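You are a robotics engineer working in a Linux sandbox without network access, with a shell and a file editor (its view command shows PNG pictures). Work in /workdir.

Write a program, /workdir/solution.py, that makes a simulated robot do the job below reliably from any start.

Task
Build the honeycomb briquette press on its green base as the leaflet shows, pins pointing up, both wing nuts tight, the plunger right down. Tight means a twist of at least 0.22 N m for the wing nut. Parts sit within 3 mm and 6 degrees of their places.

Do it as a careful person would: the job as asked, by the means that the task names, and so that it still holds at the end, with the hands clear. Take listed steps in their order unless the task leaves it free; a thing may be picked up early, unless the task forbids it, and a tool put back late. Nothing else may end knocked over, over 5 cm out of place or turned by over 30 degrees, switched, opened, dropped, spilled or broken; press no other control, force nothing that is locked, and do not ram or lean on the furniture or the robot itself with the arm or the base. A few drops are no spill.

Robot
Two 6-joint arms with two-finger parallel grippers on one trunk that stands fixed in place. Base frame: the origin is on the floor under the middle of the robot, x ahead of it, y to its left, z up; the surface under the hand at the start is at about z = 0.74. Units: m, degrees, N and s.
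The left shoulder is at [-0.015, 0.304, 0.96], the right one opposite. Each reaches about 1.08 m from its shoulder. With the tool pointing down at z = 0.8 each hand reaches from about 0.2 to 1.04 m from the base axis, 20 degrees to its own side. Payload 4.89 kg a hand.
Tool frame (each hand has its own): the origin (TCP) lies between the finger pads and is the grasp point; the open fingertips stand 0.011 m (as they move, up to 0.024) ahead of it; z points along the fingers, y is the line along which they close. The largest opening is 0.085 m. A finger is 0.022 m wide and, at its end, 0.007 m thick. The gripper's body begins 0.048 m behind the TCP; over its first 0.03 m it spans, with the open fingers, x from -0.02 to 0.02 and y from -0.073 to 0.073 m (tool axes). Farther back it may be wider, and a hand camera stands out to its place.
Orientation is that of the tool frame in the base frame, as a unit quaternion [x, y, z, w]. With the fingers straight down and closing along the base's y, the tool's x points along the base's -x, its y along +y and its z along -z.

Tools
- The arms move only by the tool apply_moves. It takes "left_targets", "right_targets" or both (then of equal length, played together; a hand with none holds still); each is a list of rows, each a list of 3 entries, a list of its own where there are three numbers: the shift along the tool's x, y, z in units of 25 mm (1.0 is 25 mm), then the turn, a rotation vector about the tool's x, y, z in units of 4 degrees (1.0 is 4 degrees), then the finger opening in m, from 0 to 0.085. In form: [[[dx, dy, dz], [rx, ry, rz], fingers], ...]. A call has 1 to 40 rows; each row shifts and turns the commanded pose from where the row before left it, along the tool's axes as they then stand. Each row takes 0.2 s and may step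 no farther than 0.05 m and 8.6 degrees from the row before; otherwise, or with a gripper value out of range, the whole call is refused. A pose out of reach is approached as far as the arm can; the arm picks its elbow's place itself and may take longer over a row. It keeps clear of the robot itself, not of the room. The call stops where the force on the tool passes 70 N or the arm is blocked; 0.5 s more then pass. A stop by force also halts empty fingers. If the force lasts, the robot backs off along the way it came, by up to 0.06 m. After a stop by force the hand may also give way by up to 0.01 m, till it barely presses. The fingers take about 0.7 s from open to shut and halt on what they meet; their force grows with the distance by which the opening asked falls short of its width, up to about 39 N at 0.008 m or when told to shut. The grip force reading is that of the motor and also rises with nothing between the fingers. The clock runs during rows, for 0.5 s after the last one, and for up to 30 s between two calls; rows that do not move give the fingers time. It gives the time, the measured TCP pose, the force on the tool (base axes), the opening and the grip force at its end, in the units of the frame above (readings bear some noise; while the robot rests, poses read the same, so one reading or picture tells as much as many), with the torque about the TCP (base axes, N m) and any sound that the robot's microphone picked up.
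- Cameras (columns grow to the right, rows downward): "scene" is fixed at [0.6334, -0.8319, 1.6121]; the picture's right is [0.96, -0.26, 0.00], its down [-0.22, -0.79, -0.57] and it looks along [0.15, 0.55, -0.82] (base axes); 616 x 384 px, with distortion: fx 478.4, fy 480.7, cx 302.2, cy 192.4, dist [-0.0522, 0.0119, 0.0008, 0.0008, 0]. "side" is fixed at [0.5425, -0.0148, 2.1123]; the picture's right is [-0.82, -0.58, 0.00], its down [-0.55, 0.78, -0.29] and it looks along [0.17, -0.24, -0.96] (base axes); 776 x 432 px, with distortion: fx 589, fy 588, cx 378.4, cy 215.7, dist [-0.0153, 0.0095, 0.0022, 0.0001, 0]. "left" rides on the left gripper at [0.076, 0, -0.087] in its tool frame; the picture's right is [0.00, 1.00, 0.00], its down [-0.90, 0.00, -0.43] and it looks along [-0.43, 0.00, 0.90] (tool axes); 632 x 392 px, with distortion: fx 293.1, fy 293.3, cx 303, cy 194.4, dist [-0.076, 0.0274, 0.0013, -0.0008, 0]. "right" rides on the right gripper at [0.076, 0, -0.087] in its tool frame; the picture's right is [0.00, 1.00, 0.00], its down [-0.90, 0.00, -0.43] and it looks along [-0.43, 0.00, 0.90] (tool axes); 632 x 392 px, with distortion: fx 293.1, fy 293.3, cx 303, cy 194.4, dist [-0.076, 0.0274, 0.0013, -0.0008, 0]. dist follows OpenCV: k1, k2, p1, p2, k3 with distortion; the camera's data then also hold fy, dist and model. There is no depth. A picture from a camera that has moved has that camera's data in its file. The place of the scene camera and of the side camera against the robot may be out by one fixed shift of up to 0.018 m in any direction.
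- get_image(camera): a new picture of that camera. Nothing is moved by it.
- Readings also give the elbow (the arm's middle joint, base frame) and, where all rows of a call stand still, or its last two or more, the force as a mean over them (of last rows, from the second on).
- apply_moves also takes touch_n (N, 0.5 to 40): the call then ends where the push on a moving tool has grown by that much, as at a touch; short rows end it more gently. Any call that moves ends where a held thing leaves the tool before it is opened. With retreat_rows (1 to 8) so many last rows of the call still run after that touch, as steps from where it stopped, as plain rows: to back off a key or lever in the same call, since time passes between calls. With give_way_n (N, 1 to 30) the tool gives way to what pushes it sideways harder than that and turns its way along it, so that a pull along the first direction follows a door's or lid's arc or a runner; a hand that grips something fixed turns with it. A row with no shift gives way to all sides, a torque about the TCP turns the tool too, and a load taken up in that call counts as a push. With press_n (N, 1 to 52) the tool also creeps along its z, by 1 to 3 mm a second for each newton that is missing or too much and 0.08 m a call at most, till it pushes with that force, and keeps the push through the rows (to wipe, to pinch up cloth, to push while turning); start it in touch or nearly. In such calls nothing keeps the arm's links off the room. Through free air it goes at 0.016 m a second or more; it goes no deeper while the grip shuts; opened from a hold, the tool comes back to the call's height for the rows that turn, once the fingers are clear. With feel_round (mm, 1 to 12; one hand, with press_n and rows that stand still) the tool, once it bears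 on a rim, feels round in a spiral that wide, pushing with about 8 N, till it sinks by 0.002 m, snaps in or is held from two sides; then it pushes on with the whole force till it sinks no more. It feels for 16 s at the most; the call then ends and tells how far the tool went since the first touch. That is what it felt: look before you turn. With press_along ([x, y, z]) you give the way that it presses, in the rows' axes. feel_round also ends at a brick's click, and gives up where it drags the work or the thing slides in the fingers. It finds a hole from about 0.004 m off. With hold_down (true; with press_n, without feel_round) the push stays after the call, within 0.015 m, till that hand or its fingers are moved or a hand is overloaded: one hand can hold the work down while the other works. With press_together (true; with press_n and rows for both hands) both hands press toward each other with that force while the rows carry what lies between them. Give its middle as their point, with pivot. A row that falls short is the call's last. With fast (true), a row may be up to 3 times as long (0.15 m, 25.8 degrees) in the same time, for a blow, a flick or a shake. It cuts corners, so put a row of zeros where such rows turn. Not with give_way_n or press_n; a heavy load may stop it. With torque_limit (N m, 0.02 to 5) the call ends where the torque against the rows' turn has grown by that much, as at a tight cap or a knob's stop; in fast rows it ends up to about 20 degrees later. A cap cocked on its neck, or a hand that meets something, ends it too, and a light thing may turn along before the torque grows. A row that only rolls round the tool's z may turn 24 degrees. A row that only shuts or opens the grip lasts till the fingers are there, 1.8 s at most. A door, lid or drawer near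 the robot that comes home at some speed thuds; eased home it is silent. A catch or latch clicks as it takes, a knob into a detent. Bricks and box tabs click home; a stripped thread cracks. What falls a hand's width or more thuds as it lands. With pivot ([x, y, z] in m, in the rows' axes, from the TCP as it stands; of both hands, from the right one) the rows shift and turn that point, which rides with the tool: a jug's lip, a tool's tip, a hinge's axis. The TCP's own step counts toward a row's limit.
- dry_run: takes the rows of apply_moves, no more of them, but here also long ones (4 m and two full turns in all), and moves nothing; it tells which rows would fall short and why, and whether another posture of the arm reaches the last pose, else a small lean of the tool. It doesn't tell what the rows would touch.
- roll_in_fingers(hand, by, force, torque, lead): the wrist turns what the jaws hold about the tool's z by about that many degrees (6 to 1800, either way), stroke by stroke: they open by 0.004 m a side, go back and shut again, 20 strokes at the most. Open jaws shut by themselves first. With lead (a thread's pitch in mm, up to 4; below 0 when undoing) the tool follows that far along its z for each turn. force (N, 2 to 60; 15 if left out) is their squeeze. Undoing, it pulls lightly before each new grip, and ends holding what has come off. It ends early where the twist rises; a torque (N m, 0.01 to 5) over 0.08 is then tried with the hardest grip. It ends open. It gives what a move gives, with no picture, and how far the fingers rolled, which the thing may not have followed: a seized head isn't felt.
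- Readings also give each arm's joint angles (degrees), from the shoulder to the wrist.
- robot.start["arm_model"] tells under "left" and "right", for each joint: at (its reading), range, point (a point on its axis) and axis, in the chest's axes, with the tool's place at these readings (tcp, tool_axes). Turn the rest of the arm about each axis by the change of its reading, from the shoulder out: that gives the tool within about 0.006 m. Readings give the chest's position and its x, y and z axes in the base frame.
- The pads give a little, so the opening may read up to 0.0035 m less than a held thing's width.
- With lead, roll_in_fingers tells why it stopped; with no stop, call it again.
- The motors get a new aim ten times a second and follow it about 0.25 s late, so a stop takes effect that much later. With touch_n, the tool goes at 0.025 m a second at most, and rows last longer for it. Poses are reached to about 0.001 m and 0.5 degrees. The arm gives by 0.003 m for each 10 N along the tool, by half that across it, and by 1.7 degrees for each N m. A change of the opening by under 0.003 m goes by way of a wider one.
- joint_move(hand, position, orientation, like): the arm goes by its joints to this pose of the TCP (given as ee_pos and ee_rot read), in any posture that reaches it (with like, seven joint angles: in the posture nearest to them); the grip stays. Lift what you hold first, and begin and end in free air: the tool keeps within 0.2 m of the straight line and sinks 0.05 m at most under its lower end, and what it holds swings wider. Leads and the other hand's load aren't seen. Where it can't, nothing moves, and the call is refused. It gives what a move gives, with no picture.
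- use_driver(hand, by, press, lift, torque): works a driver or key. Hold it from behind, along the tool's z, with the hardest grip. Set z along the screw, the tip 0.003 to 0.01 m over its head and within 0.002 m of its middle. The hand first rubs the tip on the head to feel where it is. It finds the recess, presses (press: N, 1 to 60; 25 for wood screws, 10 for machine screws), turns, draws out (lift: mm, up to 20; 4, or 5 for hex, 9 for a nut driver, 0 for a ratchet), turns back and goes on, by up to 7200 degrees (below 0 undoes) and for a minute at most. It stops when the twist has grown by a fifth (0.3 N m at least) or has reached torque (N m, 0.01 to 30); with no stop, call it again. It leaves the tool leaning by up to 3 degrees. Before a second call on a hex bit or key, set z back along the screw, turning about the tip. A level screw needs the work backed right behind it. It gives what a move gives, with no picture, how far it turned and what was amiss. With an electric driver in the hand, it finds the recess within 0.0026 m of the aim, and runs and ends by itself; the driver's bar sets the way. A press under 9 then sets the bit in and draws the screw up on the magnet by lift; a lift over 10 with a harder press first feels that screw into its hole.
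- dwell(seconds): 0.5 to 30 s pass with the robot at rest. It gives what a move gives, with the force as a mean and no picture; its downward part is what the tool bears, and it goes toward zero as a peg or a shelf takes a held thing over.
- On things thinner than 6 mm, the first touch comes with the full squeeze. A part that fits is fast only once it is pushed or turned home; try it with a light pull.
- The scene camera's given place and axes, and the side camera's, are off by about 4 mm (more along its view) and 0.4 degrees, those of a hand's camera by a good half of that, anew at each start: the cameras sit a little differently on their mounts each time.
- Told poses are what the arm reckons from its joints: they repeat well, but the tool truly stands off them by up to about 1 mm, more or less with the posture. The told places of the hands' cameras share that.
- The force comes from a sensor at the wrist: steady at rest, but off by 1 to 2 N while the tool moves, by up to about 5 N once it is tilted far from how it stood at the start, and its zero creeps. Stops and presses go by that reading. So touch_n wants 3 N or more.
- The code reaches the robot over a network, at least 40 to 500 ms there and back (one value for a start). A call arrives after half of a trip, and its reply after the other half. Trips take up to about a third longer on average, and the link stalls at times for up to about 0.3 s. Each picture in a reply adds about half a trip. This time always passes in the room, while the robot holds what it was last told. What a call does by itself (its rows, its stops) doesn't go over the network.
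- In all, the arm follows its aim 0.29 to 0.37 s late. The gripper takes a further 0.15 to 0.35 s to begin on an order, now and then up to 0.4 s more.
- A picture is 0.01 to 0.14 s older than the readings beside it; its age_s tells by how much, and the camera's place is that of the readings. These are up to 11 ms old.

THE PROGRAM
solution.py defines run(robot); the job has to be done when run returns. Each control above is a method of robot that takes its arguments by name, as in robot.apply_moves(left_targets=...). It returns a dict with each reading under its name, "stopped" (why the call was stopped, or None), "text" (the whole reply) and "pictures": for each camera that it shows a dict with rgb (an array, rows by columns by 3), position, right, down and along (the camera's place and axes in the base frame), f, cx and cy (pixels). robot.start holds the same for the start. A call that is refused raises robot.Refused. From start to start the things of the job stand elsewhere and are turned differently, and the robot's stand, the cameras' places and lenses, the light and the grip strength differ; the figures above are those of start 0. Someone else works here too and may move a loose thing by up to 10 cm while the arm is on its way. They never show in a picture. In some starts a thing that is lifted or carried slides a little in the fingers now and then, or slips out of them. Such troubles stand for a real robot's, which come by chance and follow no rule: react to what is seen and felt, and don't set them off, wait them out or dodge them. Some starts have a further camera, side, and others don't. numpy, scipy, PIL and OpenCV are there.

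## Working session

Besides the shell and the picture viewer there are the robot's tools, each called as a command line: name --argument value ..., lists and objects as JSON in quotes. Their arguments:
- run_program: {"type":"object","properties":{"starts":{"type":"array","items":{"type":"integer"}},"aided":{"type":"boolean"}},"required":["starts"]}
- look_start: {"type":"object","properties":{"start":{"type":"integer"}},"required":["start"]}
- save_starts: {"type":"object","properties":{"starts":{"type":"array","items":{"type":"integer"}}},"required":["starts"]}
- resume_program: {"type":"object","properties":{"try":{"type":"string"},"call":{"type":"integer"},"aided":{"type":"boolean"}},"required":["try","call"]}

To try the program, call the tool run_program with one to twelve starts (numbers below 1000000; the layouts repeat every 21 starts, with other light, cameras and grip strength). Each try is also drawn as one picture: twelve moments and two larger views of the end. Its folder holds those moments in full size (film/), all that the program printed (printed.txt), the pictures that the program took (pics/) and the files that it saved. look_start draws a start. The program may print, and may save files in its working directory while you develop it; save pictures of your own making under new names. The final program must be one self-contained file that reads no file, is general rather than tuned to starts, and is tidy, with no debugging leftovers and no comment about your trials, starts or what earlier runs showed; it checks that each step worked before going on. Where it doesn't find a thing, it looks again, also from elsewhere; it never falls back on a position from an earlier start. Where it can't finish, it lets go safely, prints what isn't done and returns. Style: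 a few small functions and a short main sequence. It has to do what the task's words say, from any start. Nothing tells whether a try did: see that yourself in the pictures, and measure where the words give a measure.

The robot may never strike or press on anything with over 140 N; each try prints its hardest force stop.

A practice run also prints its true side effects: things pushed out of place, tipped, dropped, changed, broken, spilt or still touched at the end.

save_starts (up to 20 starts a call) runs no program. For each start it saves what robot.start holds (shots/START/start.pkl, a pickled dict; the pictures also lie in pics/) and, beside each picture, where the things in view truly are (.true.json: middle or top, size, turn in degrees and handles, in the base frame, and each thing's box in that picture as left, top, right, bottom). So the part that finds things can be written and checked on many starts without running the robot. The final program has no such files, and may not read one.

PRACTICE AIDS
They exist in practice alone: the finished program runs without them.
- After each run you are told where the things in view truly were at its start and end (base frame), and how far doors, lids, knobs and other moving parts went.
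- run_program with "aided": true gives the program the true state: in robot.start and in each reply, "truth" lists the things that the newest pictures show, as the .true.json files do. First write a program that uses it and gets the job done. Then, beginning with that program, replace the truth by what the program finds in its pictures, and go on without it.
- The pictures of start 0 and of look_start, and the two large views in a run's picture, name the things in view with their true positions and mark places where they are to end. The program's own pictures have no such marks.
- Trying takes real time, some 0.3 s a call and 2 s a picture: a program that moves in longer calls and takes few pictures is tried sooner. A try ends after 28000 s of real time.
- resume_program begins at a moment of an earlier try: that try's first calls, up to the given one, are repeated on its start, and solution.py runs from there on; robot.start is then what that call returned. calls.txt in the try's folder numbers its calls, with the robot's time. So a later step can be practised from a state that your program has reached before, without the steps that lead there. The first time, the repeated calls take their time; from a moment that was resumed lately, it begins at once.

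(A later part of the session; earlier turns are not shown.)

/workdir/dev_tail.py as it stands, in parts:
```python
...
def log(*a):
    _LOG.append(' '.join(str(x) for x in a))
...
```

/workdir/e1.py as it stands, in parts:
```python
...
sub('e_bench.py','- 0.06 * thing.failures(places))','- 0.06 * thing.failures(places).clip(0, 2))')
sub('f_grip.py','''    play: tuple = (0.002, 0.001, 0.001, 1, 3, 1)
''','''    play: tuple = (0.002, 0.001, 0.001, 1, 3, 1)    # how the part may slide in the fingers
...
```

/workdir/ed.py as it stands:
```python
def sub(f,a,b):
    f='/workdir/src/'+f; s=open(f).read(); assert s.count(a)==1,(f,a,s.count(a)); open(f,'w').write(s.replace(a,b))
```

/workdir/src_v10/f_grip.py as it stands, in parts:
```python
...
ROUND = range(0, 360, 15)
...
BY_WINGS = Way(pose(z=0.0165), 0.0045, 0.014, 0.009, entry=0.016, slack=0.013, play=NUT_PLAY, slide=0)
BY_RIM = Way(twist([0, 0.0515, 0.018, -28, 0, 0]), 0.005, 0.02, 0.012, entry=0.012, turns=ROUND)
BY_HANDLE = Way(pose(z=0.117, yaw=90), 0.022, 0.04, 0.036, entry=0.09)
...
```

```bash
cd /workdir && L=runs/031_start51/log.txt; n=$(grep -n "^take collar" $L | head -1 | cut -d: -f1); tail -n +$n $L | grep -vE "^  #.*apply" | cut -c1-125; for s in 031_start53 031_start56; do echo == $s; L=runs/$s/log.txt; awk '/^take barrel/{f=1} /^take (wing|plunger)/{if(f)exit} f' $L | grep -vE "^  #.*apply" | cut -c1-125; done
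```

```text
take collar [  1.0304  -0.3239   0.7399   0.       0.     120.1422] margin 0.0116 lean 28 way [  0.       0.0515   0.018  -28
  #385 picture
relook collar [0.7746] [2.1 -1.8 0.0 | 0.0 0.0 0.0]
easiest collar [ 0.8133 -0.3742  0.8279  0.      0.     14.8632] margin 0.0080
route collar foot 0.856 15
  #390 picture
in hand collar [0.71 0.71] [-0.5 -0.6 0.7 | -0.7 -0.3 -0.3] w 0.006 grip [-6e-05, -0.03697, 0.06344, -0.43709, -174.24526, 43
lowered [0.6 0.8 1.3 | -1.1 0.2 0.1] [-0.6 -1.9  2. ] [-0.13 -0.25  0.19]
  #396 picture
placed collar [0.674] [-0.1 2.2 2.3 | -1.4 2.3 0.0]
take plunger [   0.6376   -0.453     0.7399   -0.       -0.     -155.8296] margin 0.0150 lean 0 way [ 0.     0.     0.117  0.
  #401 picture
relook plunger [0.6192] [0.0 -0.4 0.0 | 0.0 0.0 0.1]
easiest plunger [   0.8133   -0.3742    0.7679   -0.       -0.     -135.1368] margin 0.0150
route plunger foot 0.877 11
  #406 picture
in hand plunger [0.64 0.67] [1.2 0.1 0.2 | 0.1 -0.5 0.1] w 0.0215 grip [0.00066, 0.0002, 0.14022, 127.29982, -127.10004, 0.03
lowered [-1.2 -0.8 83.0 | -0.1 0.4 0.1] [ 0.   0.3 -1.3] [0.08 0.02 0.01]
lowered [-0.1 -0.1 80.6 | 0.3 -0.1 -0.2] [-0.1  1.5 -3.3] [ 0.16 -0.06  0.03]
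lowered [1.6 0.7 79.0 | -0.5 -0.4 -0.3] [-0.5  1.4 -3.5] [ 0.27 -0.07  0.02]
lowered [-1.1 0.7 73.6 | 0.4 0.1 0.1] [-0.3 -0.3 -1.9] [ 0.05 -0.05  0.03]
lowered [0.7 -0.6 69.2 | 0.1 -0.1 0.1] [ 0.3 -0.5 -2.4] [0.08 0.01 0.01]
lowered [0.1 1.1 69.5 | -0.0 0.1 0.1] [-0.2  0.2 -1.7] [ 0.02 -0.01  0.01]
lowered [-0.2 -0.5 69.7 | 0.0 -0.1 0.1] [-0.4 -1.  -1.9] [-0.01 -0.03  0.03]
lowered [0.9 -0.8 69.1 | -0.4 -0.1 -0.4] [ 0.3 -0.4 -2.2] [0.01 0.04 0.  ]
lowered [-0.7 0.7 69.5 | 0.1 0.0 0.1] [-0.1 -0.8 -2.3] [0.07 0.02 0.01]
lowered [0.0 -0.1 69.3 | 0.3 0.1 0.1] [ 0.1 -0.6 -2.2] [0.01 0.02 0.01]
lowered [0.8 0.9 68.8 | -0.2 -0.2 -0.4] [-0.1 -0.6 -2.3] [ 0.12 -0.04  0.02]
lowered [-0.2 0.3 69.6 | 0.4 -0.1 0.1] [-1.2 -1.8 -2. ] [-0.13 -0.04  0.01]
lowered [-0.2 -1.1 71.0 | -0.4 0.6 0.1] [ 0.7 -0.3 -1.5] [ 0.07 -0.13 -0.02]
lowered [-1.2 0.7 70.0 | -0.2 -0.1 0.1] [-0.6 -0.4 -1.5] [ 0.06 -0.12 -0.01]
lowered [0.1 -1.0 69.4 | 0.3 -0.2 -0.1] [ 0.2 -1.3 -2.5] [ 0.1  -0.12  0.01]
lowered [1.1 0.3 68.9 | -0.2 0.1 -0.3] [-0.5  0.3 -1. ] [ 0.23 -0.02 -0.01]
lowered [-1.0 1.0 69.7 | 0.3 -0.2 0.3] [-0.5 -0.1 -1.8] [ 0.02 -0.08  0.01]
lowered [0.5 -1.0 69.6 | -0.0 0.1 -0.3] [ 1.2 -0.3 -2.1] [0.03 0.   0.  ]
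lowered [0.3 1.1 68.7 | -0.2 0.1 0.4] [-0.6 -0.5 -1.6] [ 0.17 -0.07  0.02]
lowered [-0.6 -0.8 69.6 | 0.2 -0.3 -0.3] [-0.1 -2.4 -2. ] [-0.1  -0.09  0.02]
lowered [-0.4 -1.1 69.4 | -0.3 -0.0 0.4] [-0.6 -0.3 -1.9] [ 0.02 -0.12  0.01]
lowered [-1.0 -0.4 69.4 | 0.1 0.4 -0.1] [-0.2 -0.5 -1.3] [ 0.06 -0.01  0.04]
lowered [0.9 0.5 68.8 | -0.1 -0.2 -0.1] [-0.4 -0.1 -2.4] [ 0.   -0.12  0.01]
lowered [-1.2 0.1 69.9 | -0.0 -0.0 -0.1] [-0.3 -0.9 -2.1] [ 0.11 -0.09  0.01]
lowered [0.9 -0.9 69.2 | -0.1 -0.2 -0.1] [ 1.1 -0.4 -2.1] [0.06 0.01 0.02]
lowered [0.1 0.8 69.2 | -0.1 0.2 0.4] [ 0.  -0.1 -1.7] [0.09 0.02 0.02]
lowered [-0.9 -1.0 69.6 | -0.0 0.1 -0.1] [-0.5 -1.  -2. ] [ 0.07 -0.09  0.03]
lowered [1.0 0.2 69.1 | 0.0 -0.1 -0.1] [ 0.2  0.  -1.7] [ 0.23 -0.03  0.01]
lowered [-0.3 0.7 69.4 | 0.0 -0.1 -0.3] [-1.  -0.3 -2. ] [ 0.07 -0.13  0.  ]
lowered [-0.3 -0.3 69.1 | 0.3 0.2 0.4] [ 0.5 -0.5 -2. ] [0.08 0.08 0.01]
lowered [1.0 0.7 68.6 | -0.3 -0.0 -0.3] [ 0.  -0.8 -2.5] [ 0.06 -0.08 -0.01]
lowered [-0.4 -0.5 69.8 | 0.2 -0.3 0.3] [ 0.2 -0.8 -1.9] [ 0.04 -0.09  0.  ]
lowered [0.0 -0.8 69.4 | -0.2 0.4 -0.3] [-0.2 -0.6 -2.2] [ 0.1  -0.04 -0.01]
lowered [-0.1 0.9 69.1 | -0.1 -0.2 0.3] [-0.7 -0.7 -1.8] [ 0.13 -0.13 -0.01]
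lowered [-0.9 -0.3 69.5 | 0.5 0.3 -0.3] [ 0.  -0.9 -1.9] [ 0.04 -0.07  0.02]
lowered [1.0 -0.0 68.7 | -0.6 -0.0 0.3] [ 0.3 -0.3 -1.3] [ 0.13 -0.08  0.03]
lowered [-1.1 -0.1 69.9 | 0.0 -0.1 0.3] [-0.6 -0.5 -1.7] [ 0.06 -0.07  0.01]
lowered [0.9 -0.6 69.4 | 0.1 -0.1 -0.3] [ 1.4 -0.4 -2.2] [ 0.08 -0.14  0.01]
lowered [1.0 1.7 68.6 | -0.1 -0.1 -0.3] [-0.7  0.  -1.2] [ 0.17 -0.01  0.02]
lowered [-0.8 -0.5 69.5 | 0.5 -0.1 0.4] [-0.3 -1.1 -2. ] [ 0.01 -0.05  0.03]
route plunger foot 0.877 3
  #450 picture
in hand plunger [0.69 0.69] [0.2 0.3 -0.4 | -0.5 0.4 0.0] w 0.0215 grip [0.00054, 0.00011, 0.14043, -127.30446, 126.82405, -0
lowered [-0.2 -0.6 73.7 | -0.3 0.1 -0.3] [-0.2  0.2 -3.7] [-0.04 -0.04  0.02]
lowered [0.1 0.4 73.2 | 0.4 0.2 0.3] [ 0.  -0.1 -2.5] [ 0.08 -0.07  0.03]
lowered [1.0 1.2 73.1 | 0.3 -0.3 0.3] [-0.2 -0.3 -1.5] [0.02 0.   0.01]
lowered [-0.5 -0.3 0.7 | -0.1 0.1 -0.3] [ 0.  -0.3 -2. ] [-0.01 -0.05  0.01]
  #460 picture
placed plunger [0.4889] [-0.0 -0.4 -0.4 | -0.5 0.1 -0.3]
press plunger -0.1 [-0.3 -0.6  1.4]
press plunger 0.1 [-0.2 -0.1  0.9]
== 031_start53
take barrel [  0.5581  -0.4967   0.7403   0.       0.     -36.4385] margin 0.0150 lean 0 way [0.     0.0462 0.05   0.     0. 
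  #207 picture
relook barrel [0.8022] [0.5 0.3 0.0 | 0.0 0.0 0.1]
easiest barrel [ 0.7784 -0.4107  0.7683  0.      0.     45.0018] margin 0.0008
route barrel foot 0.851 12
  #212 picture
in hand barrel [0.7  0.73] [-0.3 0.3 0.7 | -0.7 0.2 -0.4] w 0.004 grip [-1e-05, -0.04601, 0.07479, -0.07218, -179.92823, 0.34
lowered [1.8 -0.5 1.7 | -0.0 -0.2 -0.0] [-0.2  0.2 -4.6] [0.22 0.18 0.04]
  #219 picture
placed barrel [0.7462] [0.3 -0.7 1.6 | 0.1 1.1 -0.0]
press barrel 1.3 [0.  0.3 1.1]
press barrel 1.2 [0.5 0.6 7.4]
press barrel 3.1 [0.1 0.1 0.7]
press barrel 3.0 [-1.2 -0.6  8.4]
press barrel 3.0 [-1.1 -0.2  7.9]
press barrel 3.1 [-2.3 -2.4  8.4]
take barrel [ 0.7784 -0.4107  0.7683  0.      0.     45.0018] margin -0.0016 lean 0 way [0.     0.0462 0.05   0.     0.     0
  #234 picture
relook barrel [0.6361] [2.6 -2.0 0.0 | 0.0 0.0 -1.1]
easiest barrel [ 0.7784 -0.4107  0.7683  0.      0.     45.0018] margin 0.0003
route barrel foot 0.851 4
  #239 picture
in hand barrel [0.7 0.7] [-0.0 -0.0 -1.8 | -0.6 1.3 0.0] w 0.004 grip [-0.00102, -0.04646, 0.07297, 0.75101, 179.87095, 0.468
lowered [3.5 -1.3 13.9 | -0.4 -0.4 -0.1] [ 3.7  1.  -5.3] [ 0.18 -0.01  0.05]
lowered [3.2 -1.2 15.1 | -0.2 -0.4 -0.1] [ 0.8  0.5 -6.4] [0.21 0.02 0.  ]
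lowered [0.9 -1.6 17.9 | -0.1 0.0 0.2] [ 2.8  1.  -6.1] [ 0.16  0.   -0.03]
lowered [0.5 -0.7 19.0 | -0.1 0.2 -0.1] [ 3.4 -0.8 -6.5] [ 0.26  0.05 -0.1 ]
lowered [-1.4 0.3 19.5 | 0.2 0.4 -0.4] [-0.5  0.1 -5.2] [0.22 0.13 0.03]
lowered [2.5 -0.6 16.4 | 0.2 -0.2 0.1] [ 3.1  1.3 -5.8] [0.22 0.03 0.  ]
lowered [1.5 -0.5 17.7 | 0.2 -0.1 0.0] [ 0.6  0.4 -5.9] [0.16 0.14 0.  ]
lowered [0.5 -1.4 19.9 | -0.2 0.1 0.4] [ 1.9  0.9 -6.6] [0.27 0.08 0.07]
lowered [-1.2 -0.2 20.6 | 0.2 0.2 -0.2] [ 0.5 -0.1 -4.5] [0.16 0.14 0.  ]
lowered [-0.6 1.1 16.6 | -0.4 -0.1 0.1] [-0.2 -1.  -4.5] [0.22 0.15 0.01]
lowered [0.7 -0.7 4.1 | 0.2 -0.1 0.0] [ 1.3  1.7 -5.1] [0.34 0.17 0.01]
  #256 picture
placed barrel [0.7831] [-0.1 -0.6 1.4 | -0.3 1.2 -0.0]
press barrel 1.2 [ 0.2 -0.4  0.4]
press barrel 3.1 [0.  0.4 1.2]
press barrel 3.0 [-1.6 -0.5  8.1]
press barrel 3.0 [-0.6 -0.9  8.6]
press barrel -0.1 [-3.2 -1.9  8.1]
plunger gap 0.016631808444249094
== 031_start56
take barrel [  0.6075  -0.4799   0.7392   0.       0.     -52.5442] margin 0.0150 lean 0 way [0.     0.0462 0.05   0.     0. 
  #207 picture
relook barrel [0.8383] [0.7 -0.3 0.0 | 0.0 0.0 -0.0]
easiest barrel [ 0.814  -0.3744  0.7672  0.      0.     44.9979] margin 0.0007
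route barrel foot 0.850 14
  #212 picture
in hand barrel [0.67 0.72] [-0.5 0.8 0.4 | -0.7 0.3 -0.0] w 0.004 grip [-0.00026, -0.04611, 0.0747, 0.03164, 179.79451, -0.15
lowered [0.2 -0.6 18.7 | 0.0 0.1 0.2] [ 0.4  0.9 -4.5] [0.23 0.33 0.04]
lowered [1.3 0.4 16.1 | 0.1 -0.0 0.2] [ 0.5  0.  -4.8] [0.24 0.25 0.  ]
lowered [1.0 -0.2 18.3 | -0.0 -0.6 0.2] [ 3.5  3.2 -4.7] [0.31 0.19 0.08]
lowered [0.2 -0.6 17.7 | 0.0 0.4 0.1] [ 1.   2.8 -5. ] [0.36 0.17 0.08]
lowered [-1.6 -0.7 19.8 | -0.2 0.1 -0.3] [-0.2 -0.1 -3.5] [0.25 0.13 0.02]
lowered [-0.4 -0.5 19.0 | 0.1 -0.1 -0.4] [ 0.  -0.1 -3.3] [ 0.24  0.08 -0.02]
lowered [0.0 1.2 -0.5 | -0.1 0.1 0.1] [-0.3 -0.7 -3.1] [ 0.21  0.16 -0.04]
  #225 picture
placed barrel [0.7695] [0.2 0.7 -0.6 | -0.2 -0.3 0.0]
press barrel 0.0 [-0.1 -0.6  1.6]
press barrel 0.3 [ 0.8 -0.6  1.6]
plunger gap 0.010740880549558768
```

```bash
cd /workdir && for L in runs/029*/log.txt runs/03*/log.txt; do echo -n "$(echo $L | sed 's/.*start//; s/\/.*//') "; awk '/^in hand collar/{f=1; sub(/ w .*/,""); sub(/in hand collar \[[^]]*\]/,""); printf "%s ",$0} f&&/^lowered/{l=$0;n++} /^placed collar/{sub(/lowered/,"",l); sub(/placed collar/,""); printf "n%d %s P%s ",n,l,$0; f=0; g=1} g&&/^lowered/{k++; if(k==1) z=$4} END{print "plunger",k,z}' $L; done | sed -E 's/ +/ /g' | cut -c1-220; grep -n -i "collar" /workdir/src/*.py | cut -c1-140
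```

```text
33 [-0.9 -0.2 0.7 | -0.4 -0.1 -0.6] n4 [-0.4 0.8 4.1 | -0.6 0.3 -0.6] [-0.3 -3. 2.3] [ 0.11 -0.2 0.13] P [0.6435] [-1.5 0.2 1.0 | -1.8 1.3 -0.0] plunger 19 69.5
35 [-1.1 -0.5 0.6 | -0.5 0.1 -0.8] n1 [0.3 -0.4 -1.3 | 0.1 0.2 -0.1] [-1.3 -0.4 -1.9] [-0.2 -0.2 0.12] P [0.847] [0.9 -1.3 -2.3 | 0.1 -0.0 0.0] plunger 1 -0.2
37 [-1.6 -0.5 0.6 | -0.9 0.1 -1.1] n1 [0.7 0.7 -0.4 | -0.1 -0.1 0.0] [ 0.6 -1.1 1. ] [ 0.07 -0.05 0.02] P [0.8784] [0.8 -0.6 -2.2 | 0.2 0.1 0.0] plunger 6 69.2
38 [-0.2 0.1 0.5 | -0.7 0.1 -0.1] n1 [0.6 -0.3 -0.3 | -0.1 -0.2 -0.0] [ 0.4 -1.4 2.7] [0.2 0.03 0.08] P [0.8599] [0.5 -1.5 -1.9 | 0.2 0.0 0.0] plunger 3 69.4
40 [-0.4 -0.1 0.8 | -0.5 -0.6 -0.2] n1 [-0.0 0.2 -0.3 | -0.5 0.3 0.0] [ 1.3 0. -1.1] [-0.08 0.11 -0.06] P [0.8471] [1.6 -1.2 -1.6 | -0.1 0.0 0.0] plunger 3 73.0
41 [-0.5 0.5 0.3 | -0.5 -0.3 -0.3] n1 [0.5 0.1 0.0 | -0.1 -0.1 0.3] [-0.2 0.1 1.1] [ 0.08 -0.07 0.07] P [0.8212] [0.3 -1.2 -1.7 | 0.1 0.0 0.0] plunger 1 0.7
42 [0.0 -0.2 0.6 | -0.3 -0.1 0.0] n2 [0.3 -0.0 -0.5 | 0.2 0.5 0.3] [ 0.5 -1.3 1. ] [0.25 0.07 0.08] P [0.8404] [1.2 -1.2 -1.5 | -0.1 -0.2 0.0] plunger 1 0.5
43 [-0.9 -0.3 0.6 | -0.7 -0.6 -0.6] n1 [-0.2 0.2 -0.9 | -0.2 -0.1 -0.1] [ 1.2 -0.7 1.6] [0.11 0.06 0.02] P [0.8492] [0.1 -1.5 -2.0 | 0.3 -0.1 0.0] plunger 2 72.6
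44 [-0.7 0.2 0.6 | -0.2 0.1 -0.5] n1 [0.3 0.3 -0.6 | -0.4 0.0 -0.0] [-0.7 0.2 1.2] [ 0.04 -0.05 0.05] P [0.8461] [1.1 -0.5 -2.1 | 0.0 -0.1 0.0] plunger 1 0.1
45 [-0.4 -0.8 3.7 | -2.5 -1.4 0.6] n1 [0.0 1.3 -1.0 | -0.4 -0.3 -0.1] [2.3 0.5 2.7] [-0.19 0.17 -0.13] P [0.8646] [0.8 -1.2 -1.9 | 0.1 -0.1 0.0] plunger 1 -0.1
46 [-0.9 0.5 0.6 | -0.5 0.3 -0.7] n1 [0.2 -0.6 -1.4 | -0.0 0.1 -0.1] [-0.7 0.3 1.3] [-0.11 -0.26 0.12] P [0.834] [0.2 -1.2 -2.2 | 0.2 0.1 0.0] plunger 3 72.4
47 [0.2 -0.2 0.8 | -0.5 -0.1 0.2] n1 [0.9 -0.4 -0.8 | -0.1 -0.1 0.2] [1. 0. 1.9] [0.04 0.1 0. ] P [0.8355] [0.9 -1.4 -1.8 | 0.2 -0.0 0.0] plunger 3 68.8
48 [-0.4 -0.0 0.7 | -0.5 -0.4 -0.2] n1 [0.5 -0.1 -1.1 | -0.1 -0.2 0.2] [0.6 0.4 0.5] [ 0.03 0.03 -0.08] P [0.8597] [0.4 -0.9 -2.5 | 0.1 -0.1 0.0] plunger 1 -0.3
49 [-0.2 -0.6 0.8 | -0.8 -0.0 -0.1] n1 [0.6 0.2 -0.5 | -0.1 0.0 0.4] [ 0.6 -0.6 1.2] [ 0.03 0.08 -0.02] P [0.8497] [0.8 -1.1 -2.1 | 0.3 -0.1 0.0] plunger 1 0.0
50 [-0.9 0.0 1.0 | -0.4 0.3 -0.7] n1 [0.4 0.4 -1.2 | -0.0 0.1 -0.2] [ 2. -0.2 2.4] [ 0.11 0.17 -0.12] P [0.8667] [0.9 -0.4 -2.1 | 0.2 0.1 0.0] plunger 1 0.5
51 [-0.5 -0.6 0.7 | -0.7 -0.3 -0.3] n1 [0.6 0.8 1.3 | -1.1 0.2 0.1] [-0.6 -1.9 2. ] [-0.13 -0.25 0.19] P [0.674] [-0.1 2.2 2.3 | -1.4 2.3 0.0] plunger 44 83.0
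52 [-1.5 -0.1 2.6 | -0.4 1.1 -0.8] n1 [0.5 0.2 1.7 | -0.8 -0.3 -0.2] [-0.6 1.3 1. ] [-0.3 -0.11 0.07] P [0.647] [-0.8 2.1 2.1 | -0.6 1.3 -0.0] plunger 1 0.5
53 [-2.1 0.2 2.9 | -0.6 0.6 -0.8] n1 [0.1 0.6 2.1 | -0.4 -0.3 -0.1] [-0.4 -1.3 -1.7] [ 0.1 -0.03 0.09] P [0.8339] [0.6 -0.4 -1.8 | 0.2 0.2 0.0] plunger 1 1.1
54 [-0.6 -0.3 3.0 | -0.3 -0.0 -0.0] n1 [0.4 0.9 2.6 | -0.4 -0.2 0.4] [0.4 0.2 2.9] [-0.07 -0.06 -0.04] P [0.6423] [1.0 -1.6 -1.7 | -1.9 -0.7 0.0] plunger 1 -0.1
55 [-1.0 0.0 3.0 | 0.0 1.0 -0.5] n1 [0.8 -0.3 -1.7 | -1.0 -0.2 -0.1] [-0.5 -0.4 -1.2] [-0.44 -0.2 0.03] P [0.8533] [1.0 -0.6 -2.2 | 0.2 0.0 0.0] plunger 8 72.7
56 [-0.9 -0.1 0.5 | -0.3 -0.3 -0.6] n1 [0.2 0.1 -0.2 | -0.2 -0.1 0.2] [ 0.4 -1.2 1.9] [ 0.17 0.02 -0.02] P [0.8447] [0.3 -0.7 -1.8 | -0.0 0.0 0.0] plunger 7 72.4
57 [-0.1 -0.3 0.8 | -0.6 -0.1 -0.0] n1 [-0.3 1.0 2.1 | -0.4 -0.1 -0.2] [-0.7 -0.4 3.2] [-0.06 -0.28 0.03] P [0.6602] [-0.6 1.0 2.1 | -0.7 0.1 -0.0] plunger 1 -0.2
58 [-0.7 -0.6 0.3 | -0.5 -0.0 -0.5] n1 [0.4 0.2 -0.6 | 0.1 -0.0 -0.2] [0.3 0. 0.9] [0.04 0.03 0. ] P [0.8736] [0.8 -0.9 -1.9 | 0.1 -0.1 0.0] plunger 3 69.4
59 plunger 
60 [-0.7 -0.6 0.6 | -0.7 -0.3 -0.4] n1 [0.2 0.2 -0.6 | 0.3 -0.1 0.0] [-0.3 1.1 1.7] [0.03 0.01 0. ] P [0.8192] [0.5 -1.2 -1.8 | -0.0 0.0 0.0] plunger 1 0.1
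61 [-0.2 -0.3 0.7 | -0.6 -0.2 -0.1] n1 [0.7 0.6 3.3 | -0.6 -0.3 0.2] [-1.5 0.2 0.1] [-0.14 -0.15 0.07] P [0.8448] [1.2 -1.1 -1.7 | 0.2 0.2 0.0] plunger 3 72.9
/workdir/src/b_parts.py:133:COLLAR = Part("collar", np.vstack([arc([0, 0, 0.034], 0.062, 60), arc([0, 0, 0.012], 0.045, 30)]),
/workdir/src/e_bench.py:84:        self.things = [Thing(part, self.table) for part in [PLATE, BARREL, COLLAR, PLUNGER, NUT, NUT] + [PIN] * 7
/workdir/src/e_bench.py:85:        self.plate, self.barrel, self.collar, self.plunger = self.things[:4]
/workdir/src/g_job.py:129:def fit_collar(bench):
/workdir/src/g_job.py:130:    install(bench, bench.collar, BY_RIM, BY_RIM.around(raised(bench.base, 0.066)))
/workdir/src/g_job.py:145:             "wing nuts": fit_nuts, "collar": fit_collar, "plunger": fit_plunger}
```

```bash
cd /workdir && python3 - <<'E'
from ed import sub
sub('f_grip.py','''0.005, 0.02, 0.012, entry=0.012, turns=ROUND)''','''0.005, 0.02, 0.012, entry=0.012, slack=0.001, turns=ROUND)''')
E
./mk.sh; cat > col.sh <<'E'
#!/bin/bash
for L in runs/$1*/log.txt; do echo -n "$(echo $L | sed 's/.*start//; s/\/.*//') "; awk '/^in hand collar/{f=1; sub(/ w .*/,""); sub(/in hand collar \[[^]]*\]/,""); printf "%s ",$0} f&&/^lowered/{s=$0; sub(/ \|.*/,"",s); n=split(s,a," "); printf "%s ",a[n]} /^placed collar/{sub(/placed collar/,""); printf "P%s ",$0; f=0; g=1} g&&/^lowered/{k++; if(k==1) z=$4} END{print "plunger",k,z}' $L; done | sed -E 's/ +/ /g' | cut -c1-400
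E
chmod +x col.sh
```

```text
(no output)
```

run_program --starts '[59,51,52,54,57,33]'

```text
start 59: the program ran to its end; ended at 1007 s after 415 calls; force stops 0; side effects: none; picture: runs/032_start59/film.png
truly, at the start (base frame, m): lifting plate middle [0.88, -0.163, 0.757], turned -39.0 degrees; core pin middle [0.79, -0.233, 0.789], turned -160.0 degrees; core pin middle [0.76, -0.244, 0.789], turned -160.0 degrees; core pin middle [0.73, -0.256, 0.789], turned -160.0 degrees; core pin middle [0.7, -0.267, 0.789], turned -160.0 degrees; core pin middle [0.67, -0.278, 0.789], turned -160.0 degrees; core pin middle [0.64, -0.289, 0.789], turned -160.0 degrees; core pin middle [0.61, -0.3, 0.789], turned -160.0 degrees; red press barrel middle [0.586, -0.451, 0.775], turned -34.0 degrees; yellow filling collar middle [1.007, -0.341, 0.757], turned -169.0 degrees; black plunger middle [0.757, -0.589, 0.811], turned -175.0 degrees; wing nut middle [0.87, -0.455, 0.752], turned 42.0 degrees; wing nut middle [0.82, -0.495, 0.752], turned 178.0 degrees; red geared roller middle [0.409, -0.523, 0.769], turned -45.0 degrees; white geared roller middle [0.472, -0.57, 0.769], turned 135.0 degrees; yellow guard plate middle [0.545, -0.608, 0.781], turned -135.0 degrees
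truly, at the end (base frame, m): lifting plate middle [0.813, -0.375, 0.765], turned 45.0 degrees; core pin middle [0.82, -0.401, 0.791], turned 31.0 degrees; core pin middle [0.84, -0.382, 0.791], turned 164.0 degrees; core pin middle [0.833, -0.354, 0.791], turned 105.0 degrees; core pin middle [0.793, -0.394, 0.791], turned 165.0 degrees; core pin middle [0.813, -0.374, 0.791], turned 165.0 degrees; core pin middle [0.806, -0.348, 0.791], turned 166.0 degrees; core pin middle [0.786, -0.367, 0.791], turned -14.0 degrees; red press barrel middle [0.813, -0.375, 0.803], turned 45.0 degrees; yellow filling collar middle [0.812, -0.374, 0.845], turned 73.0 degrees; black plunger middle [0.814, -0.374, 0.839], turned -135.0 degrees; wing nut middle [0.876, -0.312, 0.785], turned -163.0 degrees; wing nut middle [0.751, -0.437, 0.785], turned -169.0 degrees; pin block middle [0.7, -0.267, 0.752], turned -160.0 degrees; press leaflet middle [1.069, -0.595, 0.873], turned -135.0 degrees; plate rest middle [0.88, -0.163, 0.747], turned -129.0 degrees

start 51: the program ran to its end; ended at 628 s after 253 calls; force stops 0; side effects: none; picture: runs/032_start51/film.png
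truly, at the start (base frame, m): lifting plate middle [0.884, -0.176, 0.757], turned -45.0 degrees; core pin middle [0.757, -0.182, 0.789], turned -111.0 degrees; core pin middle [0.746, -0.212, 0.789], turned -111.0 degrees; core pin middle [0.734, -0.242, 0.789], turned -111.0 degrees; core pin middle [0.723, -0.271, 0.789], turned -111.0 degrees; core pin middle [0.711, -0.301, 0.789], turned -111.0 degrees; core pin middle [0.7, -0.331, 0.789], turned -111.0 degrees; core pin middle [0.688, -0.361, 0.789], turned -111.0 degrees; red press barrel middle [0.638, -0.454, 0.775], turned 139.0 degrees; yellow filling collar middle [1.03, -0.323, 0.757], turned -145.0 degrees; black plunger middle [0.802, -0.553, 0.811], turned 29.0 degrees; wing nut middle [0.943, -0.395, 0.752], turned -76.0 degrees; wing nut middle [0.846, -0.443, 0.752], turned -104.0 degrees; red geared roller middle [0.409, -0.523, 0.769], turned -45.0 degrees; white geared roller middle [0.472, -0.57, 0.769], turned 135.0 degrees; yellow guard plate middle [0.545, -0.608, 0.781], turned -135.0 degrees
truly, at the end (base frame, m): lifting plate middle [0.813, -0.375, 0.765], turned 45.0 degrees; core pin middle [0.806, -0.347, 0.791], turned 134.0 degrees; core pin middle [0.786, -0.367, 0.791], turned 150.0 degrees; core pin middle [0.813, -0.374, 0.791], turned 163.0 degrees; core pin middle [0.833, -0.355, 0.791], turned 102.0 degrees; core pin middle [0.84, -0.382, 0.791], turned 164.0 degrees; core pin middle [0.82, -0.401, 0.791], turned 104.0 degrees; core pin middle [0.793, -0.394, 0.791], turned 104.0 degrees; red press barrel middle [0.813, -0.375, 0.803], turned -135.0 degrees; yellow filling collar middle [1.03, -0.323, 0.757], turned -145.0 degrees; black plunger middle [0.915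, -0.49, 0.766], turned -167.0 degrees; wing nut middle [0.943, -0.395, 0.752], turned -76.0 degrees; wing nut middle [0.87, -0.459, 0.752], turned 135.0 degrees; pin block middle [0.723, -0.271, 0.752], turned -111.0 degrees; plate rest middle [0.884, -0.176, 0.747], turned -135.0 degrees; press leaflet middle [1.039, -0.621, 0.873], turned -136.0 degrees
plunger: it slipped out of the fingers
Stopped: the plunger has fallen over. Not fitted: barrel, wing nuts, collar, plunger.

start 52: the program ran to its end; ended at 972 s after 380 calls; force stops 0; side effects: none; picture: runs/032_start52/film.png
truly, at the start (base frame, m): lifting plate middle [0.872, -0.188, 0.757], turned -40.0 degrees; core pin middle [0.723, -0.169, 0.789], turned -134.0 degrees; core pin middle [0.7, -0.192, 0.789], turned -134.0 degrees; core pin middle [0.678, -0.215, 0.789], turned -134.0 degrees; core pin middle [0.656, -0.238, 0.789], turned -134.0 degrees; core pin middle [0.634, -0.261, 0.789], turned -134.0 degrees; core pin middle [0.612, -0.284, 0.789], turned -134.0 degrees; core pin middle [0.59, -0.307, 0.789], turned -134.0 degrees; red press barrel middle [0.609, -0.462, 0.775], turned -46.0 degrees; yellow filling collar middle [1.043, -0.326, 0.757], turned -100.0 degrees; black plunger middle [0.759, -0.586, 0.811], turned -113.0 degrees; wing nut middle [0.902, -0.427, 0.752], turned -127.0 degrees; wing nut middle [0.88, -0.487, 0.752], turned -152.0 degrees; yellow guard plate middle [0.545, -0.608, 0.781], turned -135.0 degrees; yellow guard plate middle [0.58, -0.643, 0.781], turned -135.0 degrees; white geared roller middle [0.472, -0.57, 0.769], turned 135.0 degrees
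truly, at the end (base frame, m): lifting plate middle [0.813, -0.375, 0.765], turned 45.0 degrees; core pin middle [0.806, -0.347, 0.791], turned 104.0 degrees; core pin middle [0.814, -0.374, 0.791], turned 164.0 degrees; core pin middle [0.82, -0.401, 0.791], turned 105.0 degrees; core pin middle [0.841, -0.382, 0.791], turned 165.0 degrees; core pin middle [0.833, -0.355, 0.791], turned -74.0 degrees; core pin middle [0.794, -0.394, 0.791], turned -74.0 degrees; core pin middle [0.786, -0.367, 0.791], turned 15.0 degrees; red press barrel middle [0.814, -0.374, 0.803], turned 45.0 degrees; yellow filling collar middle [0.813, -0.373, 0.845], turned 171.0 degrees; black plunger middle [0.813, -0.373, 0.839], turned -135.0 degrees; wing nut middle [0.876, -0.312, 0.785], turned 16.0 degrees; wing nut middle [0.751, -0.437, 0.785], turned -167.0 degrees; plate rest middle [0.872, -0.188, 0.747], turned -130.0 degrees; press leaflet middle [1.046, -0.607, 0.873], turned -135.0 degrees; pin block middle [0.656, -0.238, 0.752], turned -134.0 degrees

start 54: the program ran to its end; ended at 979 s after 386 calls; force stops 0; side effects: none; picture: runs/032_start54/film.png
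truly, at the start (base frame, m): lifting plate middle [0.887, -0.194, 0.757], turned -42.0 degrees; core pin middle [0.796, -0.247, 0.789], turned -161.0 degrees; core pin middle [0.766, -0.258, 0.789], turned -161.0 degrees; core pin middle [0.735, -0.268, 0.789], turned -161.0 degrees; core pin middle [0.705, -0.279, 0.789], turned -161.0 degrees; core pin middle [0.675, -0.289, 0.789], turned -161.0 degrees; core pin middle [0.645, -0.3, 0.789], turned -161.0 degrees; core pin middle [0.614, -0.311, 0.789], turned -161.0 degrees; red press barrel middle [0.584, -0.477, 0.775], turned -45.0 degrees; yellow filling collar middle [1.032, -0.347, 0.757], turned -132.0 degrees; black plunger middle [0.775, -0.631, 0.811], turned -24.0 degrees; wing nut middle [0.94, -0.403, 0.752], turned -173.0 degrees; wing nut middle [0.761, -0.496, 0.752], turned -37.0 degrees; red geared roller middle [0.409, -0.523, 0.769], turned -45.0 degrees; white geared roller middle [0.472, -0.57, 0.769], turned 135.0 degrees; yellow guard plate middle [0.545, -0.608, 0.781], turned -135.0 degrees
truly, at the end (base frame, m): lifting plate middle [0.814, -0.375, 0.765], turned 45.0 degrees; core pin middle [0.821, -0.401, 0.791], turned 31.0 degrees; core pin middle [0.84, -0.381, 0.791], turned 165.0 degrees; core pin middle [0.833, -0.354, 0.791], turned 104.0 degrees; core pin middle [0.793, -0.394, 0.791], turned 164.0 degrees; core pin middle [0.813, -0.374, 0.791], turned 163.0 degrees; core pin middle [0.806, -0.347, 0.791], turned 165.0 degrees; core pin middle [0.786, -0.367, 0.791], turned -15.0 degrees; red press barrel middle [0.814, -0.375, 0.803], turned 45.0 degrees; yellow filling collar middle [0.813, -0.374, 0.845], turned 125.0 degrees; black plunger middle [0.813,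 -0.374, 0.839], turned 45.0 degrees; wing nut middle [0.876, -0.312, 0.785], turned -163.0 degrees; wing nut middle [0.751, -0.437, 0.785], turned -168.0 degrees; pin block middle [0.705, -0.279, 0.752], turned -161.0 degrees; plate rest middle [0.887, -0.194, 0.747], turned -132.0 degrees; press leaflet middle [1.029, -0.631, 0.873], turned -134.0 degrees

start 57: the program ran to its end; ended at 984 s after 405 calls; force stops 0; side effects: none; picture: runs/032_start57/film.png
truly, at the start (base frame, m): lifting plate middle [0.882, -0.173, 0.757], turned -44.0 degrees; core pin middle [0.793, -0.229, 0.789], turned -159.0 degrees; core pin middle [0.763, -0.241, 0.789], turned -159.0 degrees; core pin middle [0.733, -0.253, 0.789], turned -159.0 degrees; core pin middle [0.703, -0.264, 0.789], turned -159.0 degrees; core pin middle [0.674, -0.276, 0.789], turned -159.0 degrees; core pin middle [0.644, -0.288, 0.789], turned -159.0 degrees; core pin middle [0.614, -0.299, 0.789], turned -159.0 degrees; red press barrel middle [0.568, -0.454, 0.775], turned -48.0 degrees; yellow filling collar middle [1.009, -0.32, 0.757], turned -54.0 degrees; black plunger middle [0.751, -0.545, 0.811], turned -90.0 degrees; wing nut middle [0.916, -0.386, 0.752], turned 37.0 degrees; wing nut middle [0.907, -0.473, 0.752], turned -18.0 degrees; red geared roller middle [0.409, -0.523, 0.769], turned -45.0 degrees; white geared roller middle [0.472, -0.57, 0.769], turned 135.0 degrees; yellow guard plate middle [0.545, -0.608, 0.781], turned -135.0 degrees
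truly, at the end (base frame, m): lifting plate middle [0.813, -0.374, 0.765], turned 45.0 degrees; core pin middle [0.793, -0.394, 0.791], turned 90.0 degrees; core pin middle [0.821, -0.401, 0.791], turned 85.0 degrees; core pin middle [0.84, -0.381, 0.791], turned 164.0 degrees; core pin middle [0.834, -0.355, 0.791], turned 104.0 degrees; core pin middle [0.813, -0.375, 0.791], turned 165.0 degrees; core pin middle [0.786, -0.367, 0.791], turned 105.0 degrees; core pin middle [0.806, -0.347, 0.791], turned 45.0 degrees; red press barrel middle [0.813, -0.375, 0.803], turned 45.0 degrees; yellow filling collar middle [0.813, -0.374, 0.845], turned -173.0 degrees; black plunger middle [0.813, -0.374, 0.839], turned -135.0 degrees; wing nut middle [0.876, -0.312, 0.785], turned -163.0 degrees; wing nut middle [0.751, -0.437, 0.785], turned 9.0 degrees; pin block middle [0.703, -0.264, 0.752], turned -159.0 degrees; press leaflet middle [1.044, -0.577, 0.873], turned -140.0 degrees; plate rest middle [0.882, -0.173, 0.747], turned -134.0 degrees
pin: it slipped out of the fingers

start 33: the program ran to its end; ended at 1011 s after 384 calls; force stops 0; side effects: none; picture: runs/032_start33/film.png
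truly, at the start (base frame, m): lifting plate middle [0.887, -0.194, 0.757], turned -42.0 degrees; core pin middle [0.796, -0.247, 0.789], turned -161.0 degrees; core pin middle [0.766, -0.258, 0.789], turned -161.0 degrees; core pin middle [0.735, -0.268, 0.789], turned -161.0 degrees; core pin middle [0.705, -0.279, 0.789], turned -161.0 degrees; core pin middle [0.675, -0.289, 0.789], turned -161.0 degrees; core pin middle [0.645, -0.3, 0.789], turned -161.0 degrees; core pin middle [0.614, -0.311, 0.789], turned -161.0 degrees; red press barrel middle [0.584, -0.477, 0.775], turned -45.0 degrees; yellow filling collar middle [1.032, -0.347, 0.757], turned -132.0 degrees; black plunger middle [0.775, -0.631, 0.811], turned -24.0 degrees; wing nut middle [0.94, -0.403, 0.752], turned -173.0 degrees; wing nut middle [0.761, -0.496, 0.752], turned -37.0 degrees; yellow guard plate middle [0.545, -0.608, 0.781], turned -135.0 degrees; yellow guard plate middle [0.58, -0.643, 0.781], turned -135.0 degrees; white geared roller middle [0.472, -0.57, 0.769], turned 135.0 degrees
truly, at the end (base frame, m): lifting plate middle [0.813, -0.374, 0.765], turned 45.0 degrees; core pin middle [0.82, -0.401, 0.791], turned 29.0 degrees; core pin middle [0.84, -0.381, 0.791], turned 165.0 degrees; core pin middle [0.833, -0.354, 0.791], turned 105.0 degrees; core pin middle [0.793, -0.394, 0.791], turned 165.0 degrees; core pin middle [0.813, -0.374, 0.791], turned 164.0 degrees; core pin middle [0.806, -0.347, 0.791], turned 165.0 degrees; core pin middle [0.786, -0.367, 0.791], turned -15.0 degrees; red press barrel middle [0.814, -0.374, 0.803], turned 45.0 degrees; yellow filling collar middle [0.813, -0.374, 0.845], turned 125.0 degrees; black plunger middle [0.814,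 -0.374, 0.839], turned 46.0 degrees; wing nut middle [0.876, -0.312, 0.785], turned -162.0 degrees; wing nut middle [0.751, -0.437, 0.785], turned -169.0 degrees; pin block middle [0.705, -0.279, 0.752], turned -161.0 degrees; plate rest middle [0.887, -0.194, 0.747], turned -132.0 degrees; press leaflet middle [1.029, -0.631, 0.873], turned -134.0 degrees
```

```bash
cd /workdir && ./col.sh 032
```

```text
33 [-1.0 -0.1 0.6 | -0.3 -0.3 -0.7] 5.7 4.2 2.6 -0.8 P [0.8482] [1.2 -0.8 -2.0 | 0.2 0.3 0.0] plunger 3 69.1
51 plunger 
52 [-1.1 0.2 2.8 | -0.8 0.6 -0.1] -2.9 P [0.853] [1.3 -0.1 -2.0 | 0.1 -0.2 0.0] plunger 1 0.4
54 [-2.0 -0.2 1.6 | -1.1 1.0 -0.1] 1.3 -0.7 P [0.6707] [-1.0 1.2 2.0 | 0.2 -0.2 -0.0] plunger 3 69.7
57 [-0.0 -0.3 0.7 | -0.7 -0.4 0.0] -0.7 P [0.859] [0.5 -1.3 -2.0 | 0.2 -0.2 0.0] plunger 1 -1.2
59 [-0.8 -0.0 0.8 | -1.0 -0.1 -0.5] 5.9 -1.0 P [0.8559] [0.8 -1.3 -1.8 | 0.1 0.2 0.0] plunger 2 69.8
```

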